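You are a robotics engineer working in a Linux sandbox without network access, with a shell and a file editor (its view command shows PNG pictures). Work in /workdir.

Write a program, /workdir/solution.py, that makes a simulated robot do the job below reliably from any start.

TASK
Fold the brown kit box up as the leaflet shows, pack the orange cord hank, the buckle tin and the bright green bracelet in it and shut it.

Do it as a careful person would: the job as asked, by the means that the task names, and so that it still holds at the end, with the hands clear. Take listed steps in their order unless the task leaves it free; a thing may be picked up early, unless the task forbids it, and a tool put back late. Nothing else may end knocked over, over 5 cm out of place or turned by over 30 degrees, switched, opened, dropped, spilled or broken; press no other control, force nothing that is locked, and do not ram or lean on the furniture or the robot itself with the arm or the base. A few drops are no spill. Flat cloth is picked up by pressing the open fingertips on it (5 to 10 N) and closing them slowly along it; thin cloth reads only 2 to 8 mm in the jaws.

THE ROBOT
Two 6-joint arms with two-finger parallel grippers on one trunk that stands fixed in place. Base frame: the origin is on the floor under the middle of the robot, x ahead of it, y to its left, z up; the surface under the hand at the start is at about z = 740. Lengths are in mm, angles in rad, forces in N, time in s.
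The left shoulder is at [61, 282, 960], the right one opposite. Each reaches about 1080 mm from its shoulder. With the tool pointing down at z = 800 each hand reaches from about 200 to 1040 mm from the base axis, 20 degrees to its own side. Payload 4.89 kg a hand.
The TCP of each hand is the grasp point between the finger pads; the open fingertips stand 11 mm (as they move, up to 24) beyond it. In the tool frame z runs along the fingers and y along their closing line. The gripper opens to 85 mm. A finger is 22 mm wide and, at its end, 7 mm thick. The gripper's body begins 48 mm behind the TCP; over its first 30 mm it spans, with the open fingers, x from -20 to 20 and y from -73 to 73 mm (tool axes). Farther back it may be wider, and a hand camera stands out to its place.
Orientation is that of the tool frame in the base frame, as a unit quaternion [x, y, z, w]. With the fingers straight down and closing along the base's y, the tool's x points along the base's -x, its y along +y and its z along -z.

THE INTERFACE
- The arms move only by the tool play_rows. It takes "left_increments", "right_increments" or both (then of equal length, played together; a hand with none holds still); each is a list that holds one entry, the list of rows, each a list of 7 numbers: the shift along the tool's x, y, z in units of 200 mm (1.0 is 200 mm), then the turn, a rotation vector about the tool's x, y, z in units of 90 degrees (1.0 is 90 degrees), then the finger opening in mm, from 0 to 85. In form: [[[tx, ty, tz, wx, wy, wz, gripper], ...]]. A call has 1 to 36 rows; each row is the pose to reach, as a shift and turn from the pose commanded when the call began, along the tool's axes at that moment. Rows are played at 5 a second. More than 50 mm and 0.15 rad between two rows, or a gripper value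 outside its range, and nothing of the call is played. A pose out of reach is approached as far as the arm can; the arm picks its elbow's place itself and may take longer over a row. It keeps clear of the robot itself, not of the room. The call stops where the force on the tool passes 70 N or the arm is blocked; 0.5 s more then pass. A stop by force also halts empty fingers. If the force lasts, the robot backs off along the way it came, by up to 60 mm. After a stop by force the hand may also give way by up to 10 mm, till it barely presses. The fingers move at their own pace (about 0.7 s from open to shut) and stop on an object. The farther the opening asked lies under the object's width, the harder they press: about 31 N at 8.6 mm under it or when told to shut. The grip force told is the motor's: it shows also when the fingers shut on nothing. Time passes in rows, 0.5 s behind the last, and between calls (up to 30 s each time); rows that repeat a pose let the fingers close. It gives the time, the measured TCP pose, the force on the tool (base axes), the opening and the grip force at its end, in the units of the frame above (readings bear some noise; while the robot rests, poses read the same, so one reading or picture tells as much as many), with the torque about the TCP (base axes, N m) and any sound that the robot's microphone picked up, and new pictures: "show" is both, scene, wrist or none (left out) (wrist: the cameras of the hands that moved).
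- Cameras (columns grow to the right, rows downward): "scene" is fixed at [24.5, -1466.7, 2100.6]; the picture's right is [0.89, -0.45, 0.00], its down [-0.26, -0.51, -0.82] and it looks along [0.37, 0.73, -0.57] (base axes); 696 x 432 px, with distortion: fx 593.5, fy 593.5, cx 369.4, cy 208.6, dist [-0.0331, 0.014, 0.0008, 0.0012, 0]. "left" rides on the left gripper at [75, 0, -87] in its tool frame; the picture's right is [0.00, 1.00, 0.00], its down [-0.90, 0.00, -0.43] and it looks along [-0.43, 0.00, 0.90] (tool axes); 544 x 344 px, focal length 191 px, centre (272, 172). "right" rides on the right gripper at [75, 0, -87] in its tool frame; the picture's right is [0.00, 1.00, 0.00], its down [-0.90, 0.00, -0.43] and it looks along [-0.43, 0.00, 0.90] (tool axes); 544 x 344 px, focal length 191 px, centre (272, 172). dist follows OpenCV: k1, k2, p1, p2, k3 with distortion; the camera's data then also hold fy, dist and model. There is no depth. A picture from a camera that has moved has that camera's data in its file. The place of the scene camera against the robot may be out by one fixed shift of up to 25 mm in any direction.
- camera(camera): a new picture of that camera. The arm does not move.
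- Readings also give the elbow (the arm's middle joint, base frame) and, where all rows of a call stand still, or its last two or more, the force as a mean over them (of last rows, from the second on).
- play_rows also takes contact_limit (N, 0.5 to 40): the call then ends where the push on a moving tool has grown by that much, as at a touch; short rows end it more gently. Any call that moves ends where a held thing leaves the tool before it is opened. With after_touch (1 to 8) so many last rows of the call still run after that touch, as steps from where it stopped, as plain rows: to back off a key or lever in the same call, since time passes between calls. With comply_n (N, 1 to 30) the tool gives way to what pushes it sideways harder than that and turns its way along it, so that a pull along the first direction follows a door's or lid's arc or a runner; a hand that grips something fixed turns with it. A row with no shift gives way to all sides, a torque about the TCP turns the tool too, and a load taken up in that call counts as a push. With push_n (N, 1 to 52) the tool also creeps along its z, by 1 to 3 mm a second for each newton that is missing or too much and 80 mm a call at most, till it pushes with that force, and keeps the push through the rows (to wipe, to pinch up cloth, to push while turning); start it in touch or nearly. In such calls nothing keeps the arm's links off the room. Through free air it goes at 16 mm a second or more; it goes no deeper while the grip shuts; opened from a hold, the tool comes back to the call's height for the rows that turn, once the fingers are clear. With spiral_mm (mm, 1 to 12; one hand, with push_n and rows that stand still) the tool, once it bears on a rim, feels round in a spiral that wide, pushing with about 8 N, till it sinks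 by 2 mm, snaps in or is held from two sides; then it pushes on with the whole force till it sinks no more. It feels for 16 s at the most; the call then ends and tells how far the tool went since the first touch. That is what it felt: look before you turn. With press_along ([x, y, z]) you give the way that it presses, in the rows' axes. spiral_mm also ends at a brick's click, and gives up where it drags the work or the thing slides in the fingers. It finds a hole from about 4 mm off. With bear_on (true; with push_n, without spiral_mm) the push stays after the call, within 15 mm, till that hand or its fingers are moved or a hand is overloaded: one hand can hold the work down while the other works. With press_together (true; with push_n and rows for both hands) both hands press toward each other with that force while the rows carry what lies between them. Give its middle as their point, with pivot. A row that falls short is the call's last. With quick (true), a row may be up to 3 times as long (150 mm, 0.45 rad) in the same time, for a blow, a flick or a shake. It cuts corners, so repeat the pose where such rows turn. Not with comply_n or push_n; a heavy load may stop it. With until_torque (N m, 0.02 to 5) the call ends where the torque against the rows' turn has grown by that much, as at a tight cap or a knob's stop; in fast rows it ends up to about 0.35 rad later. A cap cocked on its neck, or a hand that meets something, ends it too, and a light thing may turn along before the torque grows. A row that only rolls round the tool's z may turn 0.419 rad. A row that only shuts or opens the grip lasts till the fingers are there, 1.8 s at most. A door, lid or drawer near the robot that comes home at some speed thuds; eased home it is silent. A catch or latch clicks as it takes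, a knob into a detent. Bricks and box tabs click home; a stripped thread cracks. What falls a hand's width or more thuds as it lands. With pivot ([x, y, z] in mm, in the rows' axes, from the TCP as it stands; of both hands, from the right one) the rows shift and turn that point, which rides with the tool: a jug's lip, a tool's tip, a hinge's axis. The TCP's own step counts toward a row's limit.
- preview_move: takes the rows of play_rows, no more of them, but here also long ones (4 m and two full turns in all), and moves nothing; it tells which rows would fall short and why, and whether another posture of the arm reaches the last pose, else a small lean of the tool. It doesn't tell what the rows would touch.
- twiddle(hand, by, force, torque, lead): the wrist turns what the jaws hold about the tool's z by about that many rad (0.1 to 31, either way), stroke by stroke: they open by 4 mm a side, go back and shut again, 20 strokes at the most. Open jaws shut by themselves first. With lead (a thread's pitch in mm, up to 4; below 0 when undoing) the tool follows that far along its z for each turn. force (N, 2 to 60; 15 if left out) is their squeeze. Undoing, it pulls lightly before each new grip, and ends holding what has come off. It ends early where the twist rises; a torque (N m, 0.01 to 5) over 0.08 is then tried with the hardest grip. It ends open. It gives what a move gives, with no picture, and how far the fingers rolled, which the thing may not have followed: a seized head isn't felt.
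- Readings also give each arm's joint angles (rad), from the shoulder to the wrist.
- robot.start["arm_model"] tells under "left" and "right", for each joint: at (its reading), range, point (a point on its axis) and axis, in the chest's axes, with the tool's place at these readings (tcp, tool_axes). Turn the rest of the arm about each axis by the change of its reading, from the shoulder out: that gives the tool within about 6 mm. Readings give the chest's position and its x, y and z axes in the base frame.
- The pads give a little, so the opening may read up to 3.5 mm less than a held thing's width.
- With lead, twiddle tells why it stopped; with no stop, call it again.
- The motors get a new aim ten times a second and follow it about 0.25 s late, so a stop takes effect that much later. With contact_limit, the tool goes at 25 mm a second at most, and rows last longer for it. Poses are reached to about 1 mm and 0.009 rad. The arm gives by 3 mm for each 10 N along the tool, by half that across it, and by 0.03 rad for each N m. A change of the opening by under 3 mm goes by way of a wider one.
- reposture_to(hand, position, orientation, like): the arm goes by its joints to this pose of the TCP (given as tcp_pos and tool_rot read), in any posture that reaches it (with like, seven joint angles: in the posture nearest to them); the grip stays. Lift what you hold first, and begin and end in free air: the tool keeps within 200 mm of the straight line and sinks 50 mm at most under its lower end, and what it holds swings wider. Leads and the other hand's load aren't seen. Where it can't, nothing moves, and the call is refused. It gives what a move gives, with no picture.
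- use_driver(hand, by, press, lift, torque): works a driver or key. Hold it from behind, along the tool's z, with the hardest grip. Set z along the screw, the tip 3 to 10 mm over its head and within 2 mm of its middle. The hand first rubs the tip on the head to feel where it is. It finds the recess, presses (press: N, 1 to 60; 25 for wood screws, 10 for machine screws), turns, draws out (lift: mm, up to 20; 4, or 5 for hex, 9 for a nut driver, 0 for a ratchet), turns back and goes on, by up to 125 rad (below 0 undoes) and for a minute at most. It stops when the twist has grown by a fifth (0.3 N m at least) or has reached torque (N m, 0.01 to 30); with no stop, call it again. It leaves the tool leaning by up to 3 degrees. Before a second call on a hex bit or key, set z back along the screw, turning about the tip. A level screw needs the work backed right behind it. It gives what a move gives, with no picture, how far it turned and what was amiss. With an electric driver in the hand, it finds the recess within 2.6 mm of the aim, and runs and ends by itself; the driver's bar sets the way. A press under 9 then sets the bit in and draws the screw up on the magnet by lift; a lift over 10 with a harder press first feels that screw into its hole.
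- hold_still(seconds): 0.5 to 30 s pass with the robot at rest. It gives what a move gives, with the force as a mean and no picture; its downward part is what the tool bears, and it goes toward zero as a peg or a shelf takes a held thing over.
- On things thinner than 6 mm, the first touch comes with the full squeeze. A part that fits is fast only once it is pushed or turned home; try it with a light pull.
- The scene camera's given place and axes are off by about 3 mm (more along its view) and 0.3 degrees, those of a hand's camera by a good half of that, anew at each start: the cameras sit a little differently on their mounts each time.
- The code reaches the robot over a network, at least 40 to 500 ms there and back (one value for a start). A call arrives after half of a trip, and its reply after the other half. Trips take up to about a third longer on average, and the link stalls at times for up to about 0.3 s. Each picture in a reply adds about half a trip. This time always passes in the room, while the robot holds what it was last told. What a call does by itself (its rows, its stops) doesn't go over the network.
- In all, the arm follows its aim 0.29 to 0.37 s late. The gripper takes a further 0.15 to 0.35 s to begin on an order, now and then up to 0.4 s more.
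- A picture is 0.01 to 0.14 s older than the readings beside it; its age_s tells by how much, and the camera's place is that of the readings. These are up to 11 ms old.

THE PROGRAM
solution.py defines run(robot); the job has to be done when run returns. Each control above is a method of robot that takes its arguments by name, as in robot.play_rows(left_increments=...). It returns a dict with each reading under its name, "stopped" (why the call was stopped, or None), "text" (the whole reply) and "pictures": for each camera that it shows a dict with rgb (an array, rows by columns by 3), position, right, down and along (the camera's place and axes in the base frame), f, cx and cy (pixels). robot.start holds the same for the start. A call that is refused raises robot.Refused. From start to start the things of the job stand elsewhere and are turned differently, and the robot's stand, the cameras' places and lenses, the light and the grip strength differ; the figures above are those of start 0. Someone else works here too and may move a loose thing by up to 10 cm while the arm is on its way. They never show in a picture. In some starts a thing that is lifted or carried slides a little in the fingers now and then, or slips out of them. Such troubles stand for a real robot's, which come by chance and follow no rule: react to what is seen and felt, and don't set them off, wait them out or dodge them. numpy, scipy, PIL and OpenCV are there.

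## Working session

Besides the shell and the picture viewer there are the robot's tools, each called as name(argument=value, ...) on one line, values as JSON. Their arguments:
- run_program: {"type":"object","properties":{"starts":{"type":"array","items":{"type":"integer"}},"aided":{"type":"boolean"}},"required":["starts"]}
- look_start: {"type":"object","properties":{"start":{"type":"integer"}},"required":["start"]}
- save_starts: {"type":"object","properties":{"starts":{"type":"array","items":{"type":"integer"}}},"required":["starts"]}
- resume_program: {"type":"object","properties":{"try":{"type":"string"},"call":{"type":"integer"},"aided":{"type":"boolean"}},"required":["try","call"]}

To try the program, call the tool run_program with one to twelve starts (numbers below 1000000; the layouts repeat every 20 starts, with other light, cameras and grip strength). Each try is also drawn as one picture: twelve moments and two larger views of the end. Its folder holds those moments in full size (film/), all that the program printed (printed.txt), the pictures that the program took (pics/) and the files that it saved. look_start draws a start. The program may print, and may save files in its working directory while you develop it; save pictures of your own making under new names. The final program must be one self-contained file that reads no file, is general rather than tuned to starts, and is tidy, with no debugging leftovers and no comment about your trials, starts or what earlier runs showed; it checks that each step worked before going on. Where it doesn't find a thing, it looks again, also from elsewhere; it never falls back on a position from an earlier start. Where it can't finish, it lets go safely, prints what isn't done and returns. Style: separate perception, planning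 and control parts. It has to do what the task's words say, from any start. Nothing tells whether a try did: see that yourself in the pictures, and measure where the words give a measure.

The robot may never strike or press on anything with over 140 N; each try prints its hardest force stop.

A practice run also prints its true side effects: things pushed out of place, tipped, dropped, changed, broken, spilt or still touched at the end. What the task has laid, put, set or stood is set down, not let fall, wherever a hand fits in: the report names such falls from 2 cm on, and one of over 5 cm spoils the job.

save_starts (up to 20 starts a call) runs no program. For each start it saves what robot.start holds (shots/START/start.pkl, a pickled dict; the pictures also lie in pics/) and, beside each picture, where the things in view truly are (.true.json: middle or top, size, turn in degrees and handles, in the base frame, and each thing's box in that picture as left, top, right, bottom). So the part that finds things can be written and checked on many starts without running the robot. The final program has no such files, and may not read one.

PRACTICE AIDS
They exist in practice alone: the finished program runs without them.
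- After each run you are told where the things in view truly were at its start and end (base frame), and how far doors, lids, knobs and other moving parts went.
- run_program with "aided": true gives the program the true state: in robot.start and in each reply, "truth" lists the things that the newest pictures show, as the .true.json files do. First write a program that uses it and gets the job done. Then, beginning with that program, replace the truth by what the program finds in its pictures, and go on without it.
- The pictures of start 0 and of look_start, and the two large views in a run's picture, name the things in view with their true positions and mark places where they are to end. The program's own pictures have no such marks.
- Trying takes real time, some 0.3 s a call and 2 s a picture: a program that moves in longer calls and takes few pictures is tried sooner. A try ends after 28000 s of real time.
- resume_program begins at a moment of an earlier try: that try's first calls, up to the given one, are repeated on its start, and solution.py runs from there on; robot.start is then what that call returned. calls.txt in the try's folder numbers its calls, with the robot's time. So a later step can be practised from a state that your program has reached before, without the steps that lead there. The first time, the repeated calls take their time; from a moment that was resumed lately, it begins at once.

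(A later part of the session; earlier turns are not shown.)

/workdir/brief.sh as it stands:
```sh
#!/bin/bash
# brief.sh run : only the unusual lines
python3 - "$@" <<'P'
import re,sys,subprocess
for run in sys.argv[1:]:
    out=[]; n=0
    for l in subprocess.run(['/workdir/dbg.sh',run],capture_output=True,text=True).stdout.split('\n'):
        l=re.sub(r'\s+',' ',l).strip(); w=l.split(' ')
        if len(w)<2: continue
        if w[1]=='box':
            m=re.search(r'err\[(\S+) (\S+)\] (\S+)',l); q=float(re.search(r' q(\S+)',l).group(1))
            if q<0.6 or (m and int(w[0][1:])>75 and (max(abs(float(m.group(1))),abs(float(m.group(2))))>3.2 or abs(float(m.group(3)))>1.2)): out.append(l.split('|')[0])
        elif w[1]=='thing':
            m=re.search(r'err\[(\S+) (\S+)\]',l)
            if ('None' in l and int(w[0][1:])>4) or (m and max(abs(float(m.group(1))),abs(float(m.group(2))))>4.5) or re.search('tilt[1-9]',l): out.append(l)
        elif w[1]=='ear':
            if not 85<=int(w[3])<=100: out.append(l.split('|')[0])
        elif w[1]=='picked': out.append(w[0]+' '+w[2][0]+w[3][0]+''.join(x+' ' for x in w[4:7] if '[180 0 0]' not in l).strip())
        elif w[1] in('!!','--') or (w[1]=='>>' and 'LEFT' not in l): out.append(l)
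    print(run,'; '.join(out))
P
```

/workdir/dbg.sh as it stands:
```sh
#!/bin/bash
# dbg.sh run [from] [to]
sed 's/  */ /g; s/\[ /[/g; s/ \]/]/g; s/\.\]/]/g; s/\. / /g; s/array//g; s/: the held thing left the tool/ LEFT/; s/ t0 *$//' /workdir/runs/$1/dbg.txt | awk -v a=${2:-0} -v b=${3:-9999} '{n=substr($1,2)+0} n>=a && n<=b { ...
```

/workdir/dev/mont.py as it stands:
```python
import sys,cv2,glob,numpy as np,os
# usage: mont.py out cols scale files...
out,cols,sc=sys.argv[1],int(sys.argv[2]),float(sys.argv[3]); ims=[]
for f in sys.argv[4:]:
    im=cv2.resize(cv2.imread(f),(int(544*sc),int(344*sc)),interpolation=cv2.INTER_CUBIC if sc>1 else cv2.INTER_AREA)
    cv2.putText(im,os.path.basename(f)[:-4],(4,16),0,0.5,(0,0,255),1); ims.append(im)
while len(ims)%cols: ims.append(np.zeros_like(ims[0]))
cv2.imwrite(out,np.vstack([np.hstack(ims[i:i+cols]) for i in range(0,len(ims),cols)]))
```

run_program(starts=[113,114,115,116,117,118,119,100,101,102], aided=false)

```text
start 113: the program ran to its end; ended at 897 s after 368 calls; force stops 0; side effects: none; picture: runs/056_start113/film.png
truly, at the start (base frame, mm): brown kit box middle [809.0, 34.0, 741.0], turned 29.0 degrees; orange cord hank middle [902.0, 372.0, 750.0], turned 20.0 degrees; brown kit box inside top [808.0, 35.0, 743.0], turned 29.0 degrees; buckle tin middle [916.0, -201.0, 749.0], turned 98.0 degrees; bright green bracelet middle [780.0, -203.0, 749.0], turned 152.0 degrees; brown kit box lid flap middle [672.0, 284.0, 741.0], turned to 0.0 degrees (shut 90.0, open 0.0); brown kit box right lid wing middle [802.0, 256.0, 741.0], turned to 0.0 degrees (shut 90.0, open 0.0); brown kit box lid middle [715.0, 205.0, 741.0], turned to -0.0 degrees (shut 90.0, open 0.0); brown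 kit box left lid wing middle [626.0, 160.0, 741.0], turned to 0.0 degrees (shut 90.0, open 0.0); brown kit box left front ear middle [762.0, -109.0, 741.0], turned to -0.0 degrees (shut 90.0, open 0.0); brown kit box right back ear middle [858.0, 174.0, 741.0], turned to 0.0 degrees (shut 90.0, open 0.0); brown kit box back wall middle [761.0, 122.0, 741.0], turned to -0.0 degrees (shut 90.0, open 0.0); brown kit box left side middle [713.0, -19.0, 741.0], turned to 0.0 degrees (shut 90.0, open 0.0); brown kit box left back ear middle [665.0, 69.0, 741.0], turned to 0.0 degrees (shut 90.0, open 0.0)
truly, at the end (base frame, mm): brown kit box inside top [694.0, -6.0, 743.0], turned 0.0 degrees; brown kit box wall top middle [694.0, -81.0, 789.0], turned to 90.6 degrees (shut 90.0, open 0.0)
truly, parts that move: brown kit box lid flap turns from 90 (shut) to 0 (open) degrees: 0 at the start, 0 to 115.5 on the way, 86.1 at the end; brown kit box right lid wing turns from 90 (shut) to 0 (open) degrees: 0 at the start, 0 to 161.5 on the way, 94.6 at the end; brown kit box lid turns from 90 (shut) to 0 (open) degrees: -0 at the start, -0.4 to 93.5 on the way, 93.5 at the end; brown kit box left lid wing turns from 90 (shut) to 0 (open) degrees: 0 at the start, -2.5 to 156.9 on the way, 92.1 at the end; brown kit box left front ear turns from 90 (shut) to 0 (open) degrees: -0 at the start, -44.9 to 164.8 on the way, 89.6 at the end; brown kit box right back ear turns from 90 (shut) to 0 (open) degrees: 0 at the start, -67 to 166.1 on the way, 89.5 at the end; brown kit box back wall turns from 90 (shut) to 0 (open) degrees: -0 at the start, -0.9 to 90.7 on the way, 87.4 at the end; brown kit box left side turns from 90 (shut) to 0 (open) degrees: 0 at the start, -3.2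 to 150.8 on the way, 89.4 at the end
The box is folded, packed and shut.

start 114: the program ran to its end; ended at 794 s after 361 calls; force stops 0; side effects: none; picture: runs/056_start114/film.png
truly, at the start (base frame, mm): brown kit box middle [766.0, -78.0, 741.0], turned -10.0 degrees; orange cord hank middle [679.0, 281.0, 750.0], turned 43.0 degrees; brown kit box inside top [767.0, -76.0, 743.0], turned -10.0 degrees; buckle tin middle [777.0, -325.0, 749.0], turned 146.0 degrees; bright green bracelet middle [904.0, -292.0, 749.0], turned 122.0 degrees; brown kit box left back ear middle [675.0, 39.0, 741.0], turned to 0.0 degrees (shut 90.0, open 0.0); brown kit box left lid wing middle [701.0, 134.0, 741.0], turned to 0.0 degrees (shut 90.0, open 0.0); brown kit box left front ear middle [641.0, -161.0, 741.0], turned to -0.0 degrees (shut 90.0, open 0.0); brown kit box inner wall middle [741.0, -230.0, 741.0], turned to 0.0 degrees (shut 90.0, open 0.0); brown kit box wall top middle [745.0, -203.0, 741.0], turned to -0.0 degrees (shut 90.0, open 0.0); brown kit box left side middle [658.0, -60.0, 741.0], turned to 0.0 degrees (shut 90.0, open 0.0); brown kit box front wall middle [750.0, -177.0, 741.0], turned to -0.0 degrees (shut 90.0, open 0.0); brown kit box lid middle [799.0, 114.0, 741.0], turned to 0.0 degrees (shut 90.0, open 0.0); brown kit box back wall middle [783.0, 21.0, 741.0], turned to -0.0 degrees (shut 90.0, open 0.0); brown kit box lid flap middle [814.0, 204.0, 741.0], turned to 0.0 degrees (shut 90.0, open 0.0); brown kit box right front ear middle [858.0, -198.0, 741.0], turned to -0.0 degrees (shut 90.0, open 0.0)
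truly, at the end (base frame, mm): brown kit box inside top [674.0, -7.0, 743.0], turned -2.0 degrees; brown kit box wall top middle [672.0, -82.0, 788.0], turned to 91.7 degrees (shut 90.0, open 0.0)
truly, parts that move: brown kit box left back ear turns from 90 (shut) to 0 (open) degrees: 0 at the start, -57.9 to 164.1 on the way, 89.5 at the end; brown kit box left lid wing turns from 90 (shut) to 0 (open) degrees: 0 at the start, 0 to 159.9 on the way, 93.7 at the end; brown kit box left front ear turns from 90 (shut) to 0 (open) degrees: -0 at the start, -57.9 to 161.7 on the way, 89.6 at the end; brown kit box inner wall turns from 90 (shut) to 0 (open) degrees: 0 at the start, 0 to 109.1 on the way, 87.4 at the end; brown kit box wall top turns from 90 (shut) to 0 (open) degrees: -0 at the start, -0 to 97.9 on the way, 91.7 at the end; brown kit box left side turns from 90 (shut) to 0 (open) degrees: 0 at the start, -0.5 to 154.1 on the way, 91.3 at the end; brown kit box front wall turns from 90 (shut) to 0 (open) degrees: -0 at the start, -0 to 90.9 on the way, 89.4 at the end; brown kit box lid turns from 90 (shut) to 0 (open) degrees: 0 at the start, -0.2 to 94.1 on the way, 94.1 at the end
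The box is folded, packed and shut.

start 115: the program ran to its end; ended at 795 s after 359 calls; force stops 0; side effects: none; picture: runs/056_start115/film.png
truly, at the start (base frame, mm): brown kit box middle [772.0, -33.0, 741.0], turned -140.0 degrees; orange cord hank middle [827.0, 403.0, 750.0], turned 37.0 degrees; brown kit box inside top [773.0, -34.0, 743.0], turned -140.0 degrees; buckle tin middle [696.0, -230.0, 749.0], turned -106.0 degrees; bright green bracelet middle [769.0, -343.0, 749.0], turned 167.0 degrees; brown kit box inner wall middle [673.0, 84.0, 741.0], turned to 0.0 degrees (shut 90.0, open 0.0); brown kit box wall top middle [690.0, 64.0, 741.0], turned to -0.0 degrees (shut 90.0, open 0.0); brown kit box front wall middle [707.0, 44.0, 741.0], turned to -0.0 degrees (shut 90.0, open 0.0); brown kit box left front ear middle [790.0, 116.0, 741.0], turned to -0.0 degrees (shut 90.0, open 0.0); brown kit box right side middle [688.0, -104.0, 741.0], turned to 0.0 degrees (shut 90.0, open 0.0); brown kit box right back ear middle [753.0, -180.0, 741.0], turned to 0.0 degrees (shut 90.0, open 0.0); brown kit box right front ear middle [622.0, -26.0, 741.0], turned to -0.0 degrees (shut 90.0, open 0.0); brown kit box right lid wing middle [824.0, -249.0, 741.0], turned to 0.0 degrees (shut 90.0, open 0.0)
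truly, at the end (base frame, mm): brown kit box inside top [673.0, 9.0, 743.0], turned -179.0 degrees; brown kit box wall top middle [672.0, 84.0, 789.0], turned to 89.4 degrees (shut 90.0, open 0.0)
truly, parts that move: brown kit box inner wall turns from 90 (shut) to 0 (open) degrees: 0 at the start, 0 to 109.1 on the way, 89.8 at the end; brown kit box wall top turns from 90 (shut) to 0 (open) degrees: -0 at the start, -0 to 98.3 on the way, 89.4 at the end; brown kit box front wall turns from 90 (shut) to 0 (open) degrees: -0 at the start, -0.1 to 90.5 on the way, 89.4 at the end; brown kit box left front ear turns from 90 (shut) to 0 (open) degrees: -0 at the start, -69.4 to 162.5 on the way, 89.6 at the end; brown kit box right side turns from 90 (shut) to 0 (open) degrees: 0 at the start, -0.6 to 153.1 on the way, 90.8 at the end; brown kit box right back ear turns from 90 (shut) to 0 (open) degrees: 0 at the start, -53.5 to 163 on the way, 89.5 at the end; brown kit box right front ear turns from 90 (shut) to 0 (open) degrees: -0 at the start, -53.5 to 163.5 on the way, 89.6 at the end; brown kit box right lid wing turns from 90 (shut) to 0 (open) degrees: 0 at the start, -1.1 to 154.7 on the way, 90.8 at the end
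The box is folded, packed and shut.

start 116: the program ran to its end; ended at 839 s after 364 calls; force stops 0; side effects: none; picture: runs/056_start116/film.png
truly, at the start (base frame, mm): brown kit box middle [809.0, 2.0, 741.0], turned 23.0 degrees; orange cord hank middle [932.0, 300.0, 750.0], turned -25.0 degrees; brown kit box inside top [808.0, 3.0, 743.0], turned 23.0 degrees; buckle tin middle [689.0, -251.0, 749.0], turned 102.0 degrees; bright green bracelet middle [883.0, -274.0, 749.0], turned -150.0 degrees; brown kit box left lid wing middle [640.0, 146.0, 741.0], turned to 0.0 degrees (shut 90.0, open 0.0); brown kit box lid flap middle [699.0, 265.0, 741.0], turned to 0.0 degrees (shut 90.0, open 0.0); brown kit box lid middle [734.0, 182.0, 741.0], turned to 0.0 degrees (shut 90.0, open 0.0); brown kit box left back ear middle [669.0, 51.0, 741.0], turned to 0.0 degrees (shut 90.0, open 0.0); brown kit box back wall middle [770.0, 94.0, 741.0], turned to -0.0 degrees (shut 90.0, open 0.0); brown kit box right lid wing middle [825.0, 223.0, 741.0], turned to 0.0 degrees (shut 90.0, open 0.0); brown kit box left front ear middle [747.0, -135.0, 741.0], turned to -0.0 degrees (shut 90.0, open 0.0); brown kit box right back ear middle [872.0, 136.0, 741.0], turned to 0.0 degrees (shut 90.0, open 0.0); brown kit box left side middle [707.0, -41.0, 741.0], turned to 0.0 degrees (shut 90.0, open 0.0)
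truly, at the end (base frame, mm): brown kit box inside top [676.0, -5.0, 743.0], turned -1.0 degrees; brown kit box wall top middle [674.0, -80.0, 789.0], turned to 90.5 degrees (shut 90.0, open 0.0)
truly, parts that move: brown kit box left lid wing turns from 90 (shut) to 0 (open) degrees: 0 at the start, -0.1 to 159.6 on the way, 94.2 at the end; brown kit box lid flap turns from 90 (shut) to 0 (open) degrees: 0 at the start, 0 to 119.3 on the way, 85.9 at the end; brown kit box lid turns from 90 (shut) to 0 (open) degrees: 0 at the start, -0.4 to 93.8 on the way, 93.8 at the end; brown kit box left back ear turns from 90 (shut) to 0 (open) degrees: 0 at the start, -54 to 163.4 on the way, 89.7 at the end; brown kit box back wall turns from 90 (shut) to 0 (open) degrees: -0 at the start, -0.4 to 90.7 on the way, 87.4 at the end; brown kit box right lid wing turns from 90 (shut) to 0 (open) degrees: 0 at the start, 0 to 159.6 on the way, 94.1 at the end; brown kit box left front ear turns from 90 (shut) to 0 (open) degrees: -0 at the start, -54.1 to 163.7 on the way, 89.6 at the end; brown kit box right back ear turns from 90 (shut) to 0 (open) degrees: 0 at the start, -69.4 to 166.1 on the way, 90.3 at the end
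The box is folded, packed and shut.

start 117: the program ran to its end; ended at 776 s after 326 calls; force stops 0; side effects: none; picture: runs/056_start117/film.png
truly, at the start (base frame, mm): brown kit box middle [820.0, 1.0, 741.0], turned -7.0 degrees; orange cord hank middle [912.0, 544.0, 750.0], turned 27.0 degrees; brown kit box inside top [820.0, 3.0, 743.0], turned -7.0 degrees; buckle tin middle [858.0, -270.0, 749.0], turned 108.0 degrees; bright green bracelet middle [1042.0, -85.0, 749.0], turned 7.0 degrees; brown kit box inner wall middle [800.0, -151.0, 741.0], turned to 0.0 degrees (shut 90.0, open 0.0); brown kit box left lid wing middle [745.0, 211.0, 741.0], turned to 0.0 degrees (shut 90.0, open 0.0); brown kit box left front ear middle [697.0, -86.0, 741.0], turned to -0.0 degrees (shut 90.0, open 0.0); brown kit box wall top middle [803.0, -125.0, 741.0], turned to -0.0 degrees (shut 90.0, open 0.0); brown kit box front wall middle [807.0, -98.0, 741.0], turned to -0.0 degrees (shut 90.0, open 0.0); brown kit box left back ear middle [723.0, 114.0, 741.0], turned to 0.0 degrees (shut 90.0, open 0.0); brown kit box lid flap middle [856.0, 285.0, 741.0], turned to 0.0 degrees (shut 90.0, open 0.0); brown kit box left side middle [710.0, 15.0, 741.0], turned to 0.0 degrees (shut 90.0, open 0.0); brown kit box right front ear middle [916.0, -114.0, 741.0], turned to -0.0 degrees (shut 90.0, open 0.0); brown kit box lid middle [844.0, 195.0, 741.0], turned to 0.0 degrees (shut 90.0, open 0.0)
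truly, at the end (base frame, mm): brown kit box middle [687.0, -15.0, 741.0], turned -1.0 degrees; brown kit box inside top [687.0, -14.0, 743.0], turned -1.0 degrees; brown kit box wall top middle [686.0, -89.0, 789.0], turned to 89.8 degrees (shut 90.0, open 0.0)
truly, parts that move: brown kit box inner wall turns from 90 (shut) to 0 (open) degrees: 0 at the start, 0 to 109.9 on the way, 89.4 at the end; brown kit box left lid wing turns from 90 (shut) to 0 (open) degrees: 0 at the start, -1.7 to 161 on the way, 92.3 at the end; brown kit box left front ear turns from 90 (shut) to 0 (open) degrees: -0 at the start, -51.8 to 163.1 on the way, 89.6 at the end; brown kit box wall top turns from 90 (shut) to 0 (open) degrees: -0 at the start, -0 to 98 on the way, 89.8 at the end; brown kit box front wall turns from 90 (shut) to 0 (open) degrees: -0 at the start, -0 to 90.5 on the way, 89.4 at the end; brown kit box left back ear turns from 90 (shut) to 0 (open) degrees: 0 at the start, -51.8 to 166 on the way, 89.4 at the end; brown kit box lid flap turns from 90 (shut) to 0 (open) degrees: 0 at the start, 0 to 109.1 on the way, 85.6 at the end; brown kit box left side turns from 90 (shut) to 0 (open) degrees: 0 at the start, -1.4 to 152.6 on the way, 90.1 at the end
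The box is folded, packed and shut.

start 118: the program ran to its end; ended at 787 s after 338 calls; force stops 0; side effects: none; picture: runs/056_start118/film.png
truly, at the start (base frame, mm): brown kit box middle [819.0, 33.0, 741.0], turned 9.0 degrees; orange cord hank middle [995.0, 408.0, 750.0], turned 167.0 degrees; brown kit box inside top [819.0, 35.0, 743.0], turned 9.0 degrees; buckle tin middle [715.0, -321.0, 749.0], turned 101.0 degrees; bright green bracelet middle [1020.0, -161.0, 749.0], turned 126.0 degrees; brown kit box left front ear middle [726.0, -84.0, 741.0], turned to -0.0 degrees (shut 90.0, open 0.0); brown kit box lid flap middle [777.0, 316.0, 741.0], turned to 0.0 degrees (shut 90.0, open 0.0); brown kit box inner wall middle [842.0, -119.0, 741.0], turned to 0.0 degrees (shut 90.0, open 0.0); brown kit box left lid wing middle [691.0, 215.0, 741.0], turned to 0.0 degrees (shut 90.0, open 0.0); brown kit box lid middle [790.0, 226.0, 741.0], turned to 0.0 degrees (shut 90.0, open 0.0); brown kit box wall top middle [838.0, -92.0, 741.0], turned to -0.0 degrees (shut 90.0, open 0.0); brown kit box front wall middle [834.0, -66.0, 741.0], turned to -0.0 degrees (shut 90.0, open 0.0); brown kit box right lid wing middle [889.0, 244.0, 741.0], turned to 0.0 degrees (shut 90.0, open 0.0); brown kit box left side middle [710.0, 17.0, 741.0], turned to 0.0 degrees (shut 90.0, open 0.0); brown kit box left back ear middle [696.0, 116.0, 741.0], turned to 0.0 degrees (shut 90.0, open 0.0); brown kit box back wall middle [804.0, 132.0, 741.0], turned to -0.0 degrees (shut 90.0, open 0.0)
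truly, at the end (base frame, mm): brown kit box middle [678.0, -4.0, 741.0], turned 1.0 degrees; brown kit box inside top [678.0, -2.0, 743.0], turned 1.0 degrees; brown kit box wall top middle [679.0, -77.0, 789.0], turned to 89.7 degrees (shut 90.0, open 0.0)
truly, parts that move: brown kit box left front ear turns from 90 (shut) to 0 (open) degrees: -0 at the start, -57.7 to 165.8 on the way, 89.6 at the end; brown kit box lid flap turns from 90 (shut) to 0 (open) degrees: 0 at the start, 0 to 110.4 on the way, 85.9 at the end; brown kit box inner wall turns from 90 (shut) to 0 (open) degrees: 0 at the start, 0 to 109.5 on the way, 89.4 at the end; brown kit box left lid wing turns from 90 (shut) to 0 (open) degrees: 0 at the start, -0.5 to 158.4 on the way, 92.9 at the end; brown kit box lid turns from 90 (shut) to 0 (open) degrees: 0 at the start, -0.2 to 93.8 on the way, 93.8 at the end; brown kit box wall top turns from 90 (shut) to 0 (open) degrees: -0 at the start, -0 to 97.4 on the way, 89.7 at the end; brown kit box front wall turns from 90 (shut) to 0 (open) degrees: -0 at the start, -0 to 91 on the way, 89.4 at the end; brown kit box right lid wing turns from 90 (shut) to 0 (open) degrees: 0 at the start, 0 to 161.9 on the way, 92.6 at the end
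The box is folded, packed and shut.

start 119: the program ran to its end; ended at 809 s after 332 calls; force stops 0; side effects: none; picture: runs/056_start119/film.png
truly, at the start (base frame, mm): brown kit box middle [801.0, 32.0, 741.0], turned -1.0 degrees; orange cord hank middle [799.0, 419.0, 750.0], turned 171.0 degrees; brown kit box inside top [801.0, 34.0, 743.0], turned -1.0 degrees; buckle tin middle [847.0, -226.0, 749.0], turned -56.0 degrees; bright green bracelet middle [955.0, -138.0, 749.0], turned 143.0 degrees; brown kit box left lid wing middle [704.0, 232.0, 741.0], turned to 0.0 degrees (shut 90.0, open 0.0); brown kit box left back ear middle [692.0, 134.0, 741.0], turned to 0.0 degrees (shut 90.0, open 0.0); brown kit box lid middle [804.0, 228.0, 741.0], turned to 0.0 degrees (shut 90.0, open 0.0); brown kit box left side middle [691.0, 34.0, 741.0], turned to 0.0 degrees (shut 90.0, open 0.0); brown kit box back wall middle [802.0, 133.0, 741.0], turned to -0.0 degrees (shut 90.0, open 0.0); brown kit box lid flap middle [805.0, 318.0, 741.0], turned to 0.0 degrees (shut 90.0, open 0.0); brown kit box left front ear middle [690.0, -69.0, 741.0], turned to -0.0 degrees (shut 90.0, open 0.0); brown kit box right lid wing middle [904.0, 229.0, 741.0], turned to 0.0 degrees (shut 90.0, open 0.0); brown kit box inner wall middle [799.0, -121.0, 741.0], turned to 0.0 degrees (shut 90.0, open 0.0); brown kit box right back ear middle [912.0, 131.0, 741.0], turned to 0.0 degrees (shut 90.0, open 0.0); brown kit box wall top middle [800.0, -95.0, 741.0], turned to -0.0 degrees (shut 90.0, open 0.0)
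truly, at the end (base frame, mm): brown kit box inside top [686.0, -1.0, 743.0], turned -1.0 degrees; brown kit box wall top middle [685.0, -76.0, 789.0], turned to 89.1 degrees (shut 90.0, open 0.0)
truly, parts that move: brown kit box left lid wing turns from 90 (shut) to 0 (open) degrees: 0 at the start, -3.2 to 158.4 on the way, 93.2 at the end; brown kit box left back ear turns from 90 (shut) to 0 (open) degrees: 0 at the start, -35 to 162.8 on the way, 89.4 at the end; brown kit box lid turns from 90 (shut) to 0 (open) degrees: 0 at the start, -0.6 to 93.6 on the way, 93.6 at the end; brown kit box left side turns from 90 (shut) to 0 (open) degrees: 0 at the start, -1.2 to 148.4 on the way, 89.4 at the end; brown kit box back wall turns from 90 (shut) to 0 (open) degrees: -0 at the start, -0.9 to 90.6 on the way, 87.4 at the end; brown kit box lid flap turns from 90 (shut) to 0 (open) degrees: 0 at the start, 0 to 110.1 on the way, 86 at the end; brown kit box left front ear turns from 90 (shut) to 0 (open) degrees: -0 at the start, -35 to 161.8 on the way, 89.6 at the end; brown kit box right lid wing turns from 90 (shut) to 0 (open) degrees: 0 at the start, 0 to 159.9 on the way, 94.3 at the end
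The box is folded, packed and shut.

start 100: the program ran to its end; ended at 824 s after 325 calls; force stops 0; side effects: none; picture: runs/056_start100/film.png
truly, at the start (base frame, mm): brown kit box middle [821.0, 51.0, 741.0], turned -10.0 degrees; orange cord hank middle [889.0, 453.0, 750.0], turned -51.0 degrees; brown kit box inside top [821.0, 52.0, 743.0], turned -10.0 degrees; buckle tin middle [809.0, -230.0, 749.0], turned 167.0 degrees; bright green bracelet middle [942.0, -225.0, 749.0], turned -32.0 degrees; brown kit box left lid wing middle [756.0, 263.0, 741.0], turned to 0.0 degrees (shut 90.0, open 0.0); brown kit box lid flap middle [869.0, 332.0, 741.0], turned to 0.0 degrees (shut 90.0, open 0.0); brown kit box lid middle [854.0, 243.0, 741.0], turned to 0.0 degrees (shut 90.0, open 0.0); brown kit box left back ear middle [729.0, 167.0, 741.0], turned to 0.0 degrees (shut 90.0, open 0.0); brown kit box back wall middle [838.0, 150.0, 741.0], turned to -0.0 degrees (shut 90.0, open 0.0); brown kit box inner wall middle [795.0, -101.0, 741.0], turned to 0.0 degrees (shut 90.0, open 0.0); brown kit box right lid wing middle [953.0, 229.0, 741.0], turned to 0.0 degrees (shut 90.0, open 0.0); brown kit box left side middle [712.0, 69.0, 741.0], turned to 0.0 degrees (shut 90.0, open 0.0); brown kit box wall top middle [799.0, -75.0, 741.0], turned to -0.0 degrees (shut 90.0, open 0.0); brown kit box front wall middle [804.0, -48.0, 741.0], turned to -0.0 degrees (shut 90.0, open 0.0); brown kit box left front ear middle [695.0, -32.0, 741.0], turned to -0.0 degrees (shut 90.0, open 0.0)
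truly, at the end (base frame, mm): brown kit box middle [673.0, -7.0, 741.0], turned -1.0 degrees; brown kit box inside top [673.0, -5.0, 743.0], turned -1.0 degrees; brown kit box wall top middle [672.0, -80.0, 789.0], turned to 88.8 degrees (shut 90.0, open 0.0)
truly, parts that move: brown kit box left lid wing turns from 90 (shut) to 0 (open) degrees: 0 at the start, -0.8 to 157.9 on the way, 93.2 at the end; brown kit box lid flap turns from 90 (shut) to 0 (open) degrees: 0 at the start, 0 to 104.6 on the way, 85.6 at the end; brown kit box lid turns from 90 (shut) to 0 (open) degrees: 0 at the start, -0.3 to 94 on the way, 94 at the end; brown kit box left back ear turns from 90 (shut) to 0 (open) degrees: 0 at the start, -59.6 to 164.4 on the way, 89.5 at the end; brown kit box back wall turns from 90 (shut) to 0 (open) degrees: -0 at the start, -0.9 to 90.7 on the way, 87.4 at the end; brown kit box inner wall turns from 90 (shut) to 0 (open) degrees: 0 at the start, 0 to 108.7 on the way, 90.4 at the end; brown kit box right lid wing turns from 90 (shut) to 0 (open) degrees: 0 at the start, 0 to 162.2 on the way, 95.3 at the end; brown kit box left side turns from 90 (shut) to 0 (open) degrees: 0 at the start, -0.6 to 155.1 on the way, 89.5 at the end
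The box is folded, packed and shut.

start 101: the program ran to its end; ended at 785 s after 358 calls; force stops 0; side effects: none; picture: runs/056_start101/film.png
truly, at the start (base frame, mm): brown kit box middle [751.0, 109.0, 741.0], turned -156.0 degrees; orange cord hank middle [881.0, 345.0, 750.0], turned 69.0 degrees; brown kit box inside top [752.0, 108.0, 743.0], turned -156.0 degrees; buckle tin middle [665.0, -174.0, 749.0], turned -18.0 degrees; bright green bracelet middle [827.0, -306.0, 749.0], turned 65.0 degrees; brown kit box right lid wing middle [740.0, -113.0, 741.0], turned to 0.0 degrees (shut 90.0, open 0.0); brown kit box right back ear middle [691.0, -27.0, 741.0], turned to 0.0 degrees (shut 90.0, open 0.0); brown kit box lid flap middle [867.0, -152.0, 741.0], turned to 0.0 degrees (shut 90.0, open 0.0); brown kit box lid middle [830.0, -69.0, 741.0], turned to 0.0 degrees (shut 90.0, open 0.0); brown kit box right front ear middle [609.0, 158.0, 741.0], turned to -0.0 degrees (shut 90.0, open 0.0); brown kit box inner wall middle [688.0, 250.0, 741.0], turned to 0.0 degrees (shut 90.0, open 0.0); brown kit box back wall middle [792.0, 18.0, 741.0], turned to -0.0 degrees (shut 90.0, open 0.0); brown kit box wall top middle [699.0, 225.0, 741.0], turned to -0.0 degrees (shut 90.0, open 0.0); brown kit box front wall middle [710.0, 201.0, 741.0], turned to -0.0 degrees (shut 90.0, open 0.0); brown kit box right side middle [650.0, 64.0, 741.0], turned to 0.0 degrees (shut 90.0, open 0.0); brown kit box left lid wing middle [923.0, -31.0, 741.0], turned to 0.0 degrees (shut 90.0, open 0.0)
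truly, at the end (base frame, mm): brown kit box inside top [674.0, 12.0, 743.0], turned -179.0 degrees; brown kit box wall top middle [673.0, 87.0, 788.0], turned to 91.2 degrees (shut 90.0, open 0.0)
truly, parts that move: brown kit box right lid wing turns from 90 (shut) to 0 (open) degrees: 0 at the start, -0.1 to 158.2 on the way, 93.3 at the end; brown kit box right back ear turns from 90 (shut) to 0 (open) degrees: 0 at the start, -54.7 to 163.7 on the way, 89.5 at the end; brown kit box lid flap turns from 90 (shut) to 0 (open) degrees: 0 at the start, 0 to 119.6 on the way, 86 at the end; brown kit box lid turns from 90 (shut) to 0 (open) degrees: 0 at the start, -0.4 to 93.7 on the way, 93.7 at the end; brown kit box right front ear turns from 90 (shut) to 0 (open) degrees: -0 at the start, -54.8 to 172 on the way, 89.6 at the end; brown kit box inner wall turns from 90 (shut) to 0 (open) degrees: 0 at the start, 0 to 109.8 on the way, 88 at the end; brown kit box back wall turns from 90 (shut) to 0 (open) degrees: -0 at the start, -0.7 to 90.7 on the way, 87.4 at the end; brown kit box wall top turns from 90 (shut) to 0 (open) degrees: -0 at the start, -0 to 98.5 on the way, 91.2 at the end
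The box is folded, packed and shut.

start 102: the program ran to its end; ended at 825 s after 341 calls; force stops 0; side effects: none; picture: runs/056_start102/film.png
truly, at the start (base frame, mm): brown kit box middle [811.0, -11.0, 741.0], turned 20.0 degrees; orange cord hank middle [910.0, 491.0, 750.0], turned -25.0 degrees; brown kit box inside top [810.0, -9.0, 743.0], turned 20.0 degrees; buckle tin middle [721.0, -263.0, 749.0], turned 91.0 degrees; bright green bracelet middle [912.0, -328.0, 749.0], turned 156.0 degrees; brown kit box left lid wing middle [648.0, 140.0, 741.0], turned to 0.0 degrees (shut 90.0, open 0.0); brown kit box lid flap middle [711.0, 257.0, 741.0], turned to 0.0 degrees (shut 90.0, open 0.0); brown kit box lid middle [743.0, 172.0, 741.0], turned to 0.0 degrees (shut 90.0, open 0.0); brown kit box left back ear middle [673.0, 44.0, 741.0], turned to 0.0 degrees (shut 90.0, open 0.0); brown kit box back wall middle [776.0, 83.0, 741.0], turned to -0.0 degrees (shut 90.0, open 0.0); brown kit box right lid wing middle [835.0, 210.0, 741.0], turned to 0.0 degrees (shut 90.0, open 0.0); brown kit box left front ear middle [744.0, -145.0, 741.0], turned to -0.0 degrees (shut 90.0, open 0.0); brown kit box left side middle [708.0, -49.0, 741.0], turned to 0.0 degrees (shut 90.0, open 0.0); brown kit box right back ear middle [879.0, 121.0, 741.0], turned to 0.0 degrees (shut 90.0, open 0.0); brown kit box front wall middle [846.0, -105.0, 741.0], turned to -0.0 degrees (shut 90.0, open 0.0); brown kit box wall top middle [856.0, -130.0, 741.0], turned to -0.0 degrees (shut 90.0, open 0.0)
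truly, at the end (base frame, mm): brown kit box inside top [682.0, -9.0, 743.0], turned 2.0 degrees; brown kit box wall top middle [685.0, -84.0, 788.0], turned to 91.2 degrees (shut 90.0, open 0.0)
truly, parts that move: brown kit box left lid wing turns from 90 (shut) to 0 (open) degrees: 0 at the start, -0.4 to 158.5 on the way, 93.5 at the end; brown kit box lid flap turns from 90 (shut) to 0 (open) degrees: 0 at the start, 0 to 116.1 on the way, 85.9 at the end; brown kit box lid turns from 90 (shut) to 0 (open) degrees: 0 at the start, -0.2 to 93.7 on the way, 93.7 at the end; brown kit box left back ear turns from 90 (shut) to 0 (open) degrees: 0 at the start, -55.4 to 164.3 on the way, 89.5 at the end; brown kit box back wall turns from 90 (shut) to 0 (open) degrees: -0 at the start, -1 to 90.6 on the way, 87.4 at the end; brown kit box right lid wing turns from 90 (shut) to 0 (open) degrees: 0 at the start, 0 to 160.5 on the way, 93 at the end; brown kit box left front ear turns from 90 (shut) to 0 (open) degrees: -0 at the start, -55.5 to 164.6 on the way, 89.6 at the end; brown kit box left side turns from 90 (shut) to 0 (open) degrees: 0 at the start, -0.2 to 153.6 on the way, 91.1 at the end
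The box is folded, packed and shut.
```

```bash
cd /workdir && ./brief.sh 056_start113 056_start114 056_start115 056_start116 056_start117 056_start118 056_start119 056_start100 056_start101 056_start102; ls runs/056_start113 runs/056_start113/film
```

```text
056_start113 #11 br[180 0 0; #25 box r [808 32.8] 118.5 q0.54; #25 box r [807.7 32.6] 118.6 q0.53; #166 >> heard: click, click; #258 br[180 0 0; #278 tr[180 0 0; #297 hl[-160 0 0; #301 !! carry stopped in row 33 (left hand) LEFT; the commanded pose is now the measured one; #313 hr[180 0 0
056_start114 #11 br[180 0 0; #28 hl[-137 0 0; #174 >> heard: click, click; #264 br[180 0 0; #283 tr[180 0 0; #303 hl[-137 0 0
056_start115 #9 br[180 0 0; #23 tr[180 0 0; #56 box l [686.9 0.6] -85.2 q0.59; #164 >> heard: click, click; #255 br[180 0 0; #276 tr[180 0 0; #296 hl[37 -10 0; #310 hl[-143 0 0
056_start116 #6 thing hank l None; #14 tr[180 0 0; #30 box r [811.3 2.2] 112.6 q0.54; #30 box r [806.6 0.2] 112.9 q0.53; #164 !! roll_front the inner wall does not come up to the front wall; #184 >> heard: click, click; #269 br[180 0 0; #288 tr[180 0 0; #307 hl[155 0 0
056_start117 #132 >> heard: click, click; #209 br[45 -40 0; #223 br[180 0 0; #241 tr[180 0 0; #260 hl[43 -10 0; #274 hl[-138 0 0
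056_start118 #6 thing hank l None; #14 tr[180 0 0; #28 box r [820.9 33.8] 98.4 q0.56; #144 >> heard: click, click; #225 br[30 -20 0; #239 br[180 0 0; #258 tr[180 0 0; #276 hl[167 10 0; #280 !! set_down stopped in row 1 (left hand) LEFT; the commanded pose is now the measured one; #289 hl[167 0 0
056_start119 #10 br[75 -10 0; #146 >> heard: click, click; #238 br[180 0 0; #257 tr[180 0 0; #276 hl[170 0 0
056_start100 #5 thing hank l None; #5 thing hank r None; #7 thing hank l None; #143 >> heard: click, click; #231 br[180 0 0; #251 tr[180 0 0; #270 hl[129 0 0
056_start101 #6 thing hank l None; #17 br[180 0 0; #31 tr[180 0 0; #175 >> heard: click, click; #260 br[180 0 0; #280 tr[180 0 0; #301 hl[249 0 0
056_start102 #6 thing hank l None; #14 tr[180 0 0; #145 >> heard: click, click; #236 br[180 0 0; #254 tr[180 0 0; #272 hl[155 -10 8; #286 hl[154 0 0
runs/056_start113:
calls.txt
dbg.txt
film
film.png
log.pkl
pics
printed.txt
solution.py

runs/056_start113/film:
00_0s.png
01_35s.png
02_66s.png
03_102s.png
04_158s.png
05_203s.png
06_291s.png
07_370s.png
08_515s.png
09_714s.png
10_794s.png
11_897s.png
```

View /workdir/runs/056_start113/film.png

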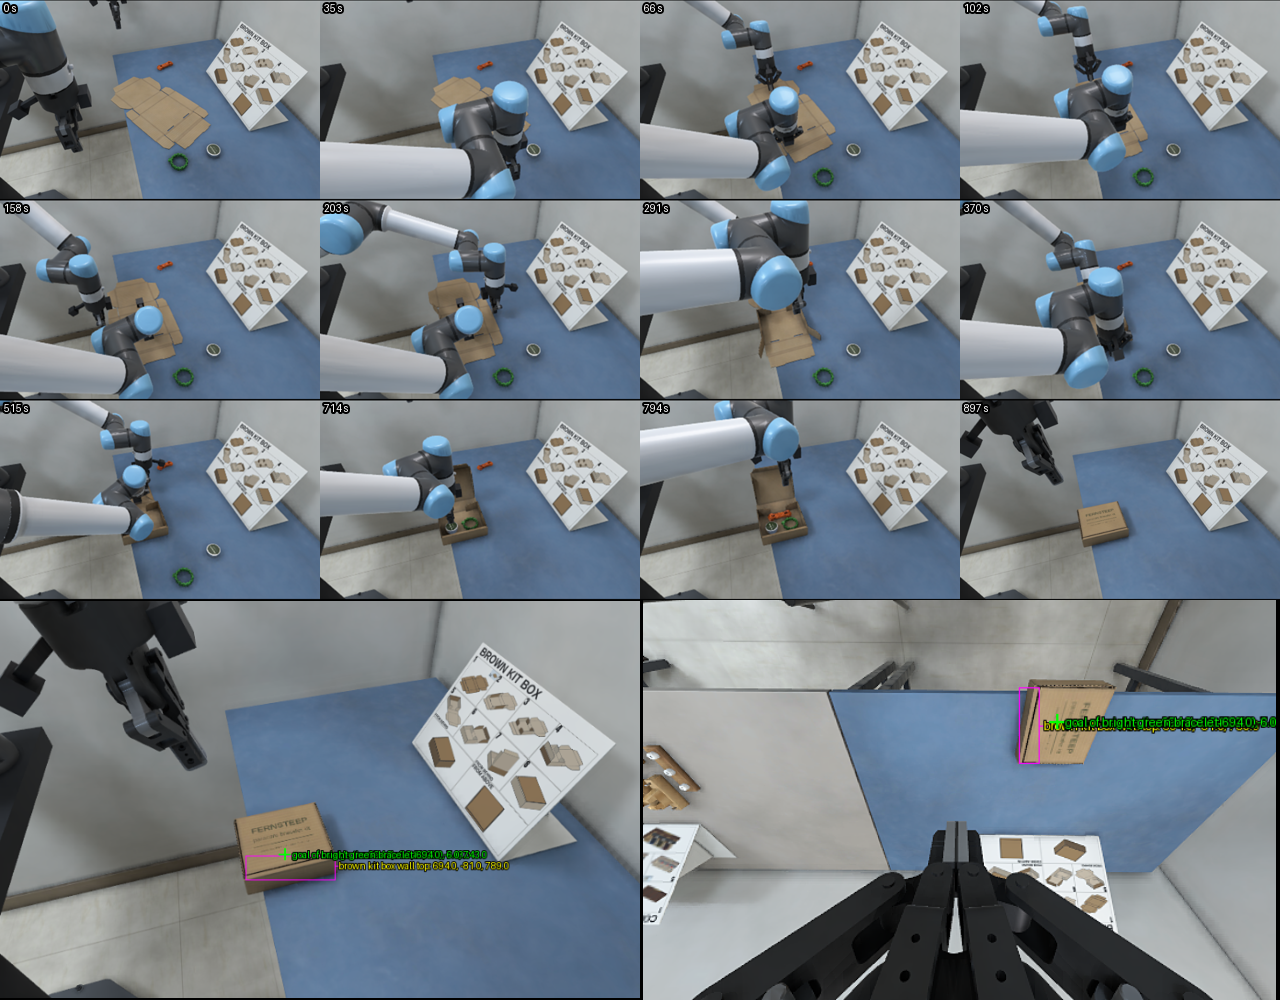

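```bash
cd /workdir && ls tmp | head -50; ls runs | head -12; ls runs/001*/pics | head -30; cat dev/pic.py
```

```text
a.png
all0.png
all12.png
all16.png
all4.png
all8.png
d1.txt
d2.txt
geo.py
l0.png
m.png
m1.png
s0.png
002_start0
003_start9
004_start0
005_start9
006_start4
007_start4
008_start4
009_start4
010_start4
011_start4
012_start4
013_start4
import sys,pickle,glob,os
# pic.py cols scale run:n ...   (first picture at or after call n)
out=[]
for a in sys.argv[3:]:
    run,n=a.split(':'); L=[e for e in pickle.load(open(f'/workdir/runs/{run}/log.pkl','rb')) if 'cam' in e]
    fs=sorted(f for f in glob.glob(f'/workdir/runs/{run}/pics/*.png') if '/000_' not in f); assert len(fs)==len(L),(len(fs),len(L))
    out.append(next(f for e,f in zip(L,fs) if e['n']>=int(n)))
print(out); os.system(f'python3 /workdir/dev/mont.py /workdir/tmp/m.png {sys.argv[1]} {sys.argv[2]} '+' '.join(out))ls: cannot access 'runs/001*/pics': No such file or directory
```

```bash
cd /workdir && ls runs/002_start0 runs/002_start0/pics | head -40; python3 -c "
from PIL import Image
for f in ['tmp/l0.png','tmp/s0.png','tmp/a.png']: print(f, Image.open(f).size)"; cat runs/002_start0/printed.txt | head -20
```

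```text
runs/002_start0:
calls.txt
film
film.png
pics
printed.txt
solution.py

runs/002_start0/pics:
000_left.json
000_left.png
000_right.json
000_right.png
000_scene.json
000_scene.png
002_left.json
002_left.png
005_left.json
005_left.png
007_left.json
007_left.png
009_left.json
009_left.png
tmp/l0.png (1632, 1032)
tmp/s0.png (1050, 1000)
tmp/a.png (1545, 900)
['Refused', 'start']
clock: 4.8
left_tcp_pos: [910.4, 130.0, 939.0]
left_tool_rot: [0.773, -0.001, 0.634, 0.001]
left_wrist_force: [0.1, -0.3, -0.7]
left_torque: [0.0, 0.01, 0.04]
left_gripper_width: 85.3
left_finger_force: 0.0
left_joint angles: [0.243, 0.864, 0.0, 1.103, 0.194, -1.806, 0.047]
left_elbow: [372.2, 335.8, 1237.1]
right_tcp_pos: [589.5, -212.9, 1008.6]
right_tool_rot: [0.0, 1.0, 0.0, 0.0]
right_wrist_force: [-0.1, -0.2, 0.5]
right_torque: [-0.02, 0.03, -0.02]
right_gripper_width: 85.5
right_finger_force: 0.0
right_joint angles: [0.134, 0.194, 0.0, 1.705, 1.899, 1.571, 0.134]
right_elbow: [140.8, -402.4, 1377.7]
chest position: [0.1, 0.1, 960.0]
chest axes: [[1.0, 0.0, 0.0], [0.0, 1.0, 0.0], [0.0, 0.0, 1.0]]
```

View /workdir/tmp/l0.png

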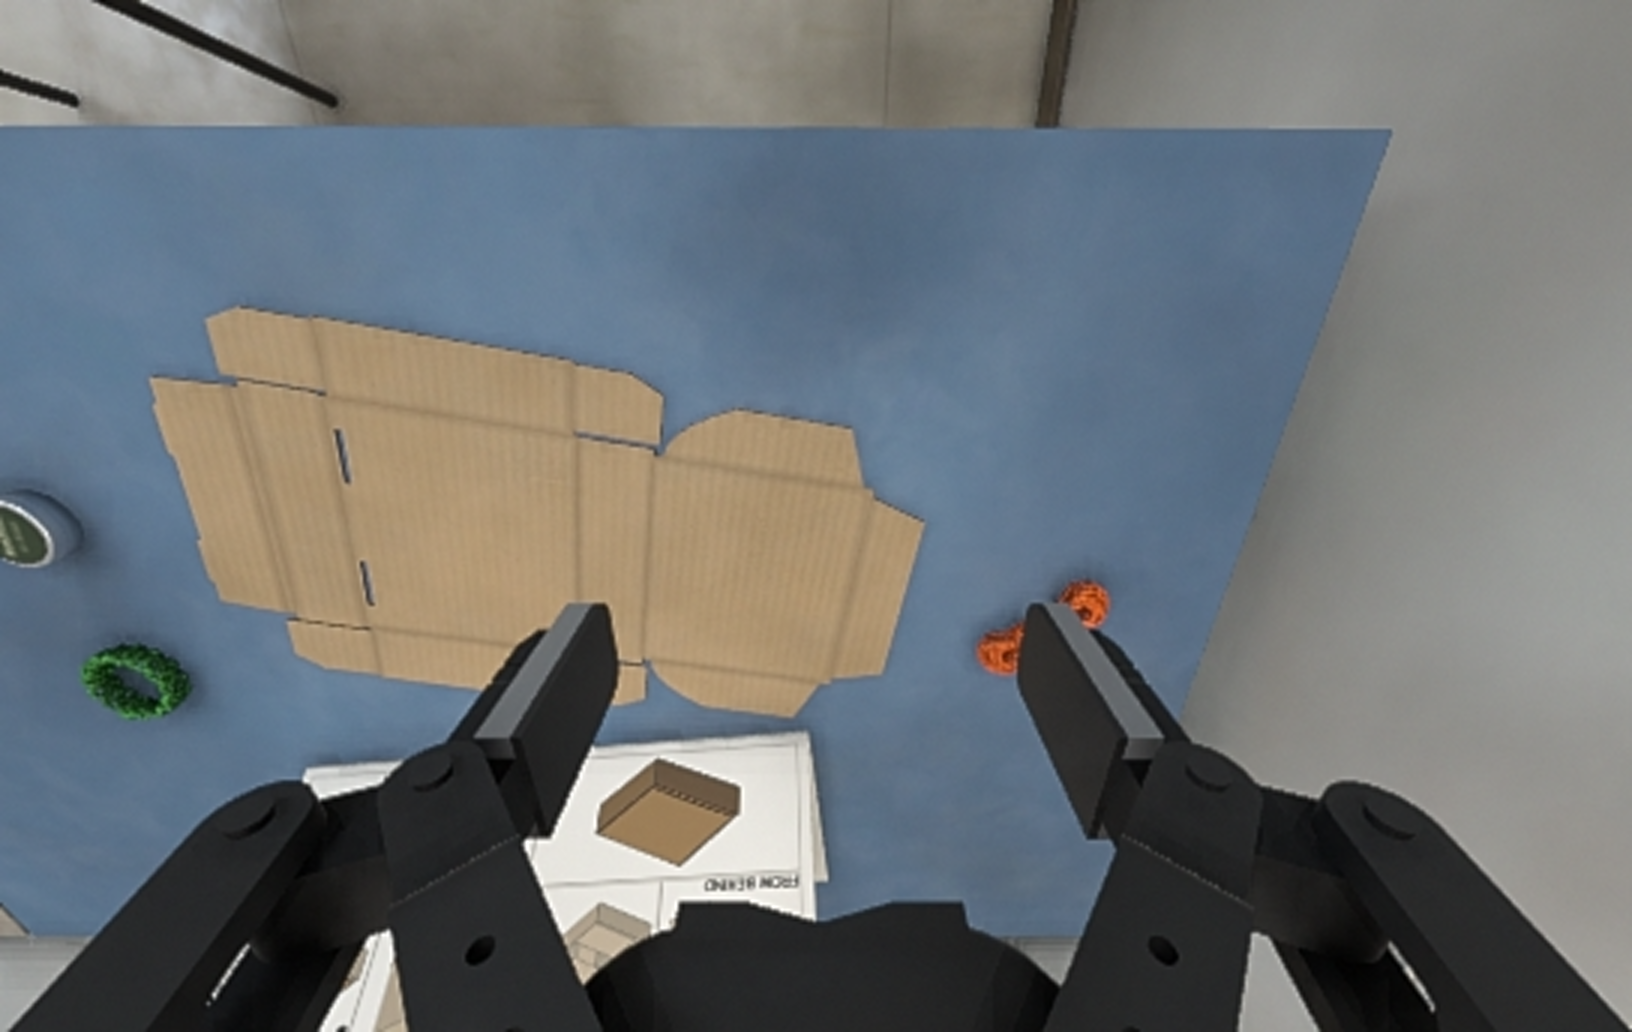

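```bash
cd /workdir && python3 dev/mont.py tmp/m.png 2 1.3 runs/002_start0/pics/002_left.png runs/002_start0/pics/005_left.png runs/002_start0/pics/007_left.png runs/002_start0/pics/009_left.png
```

```text
(no output)
```

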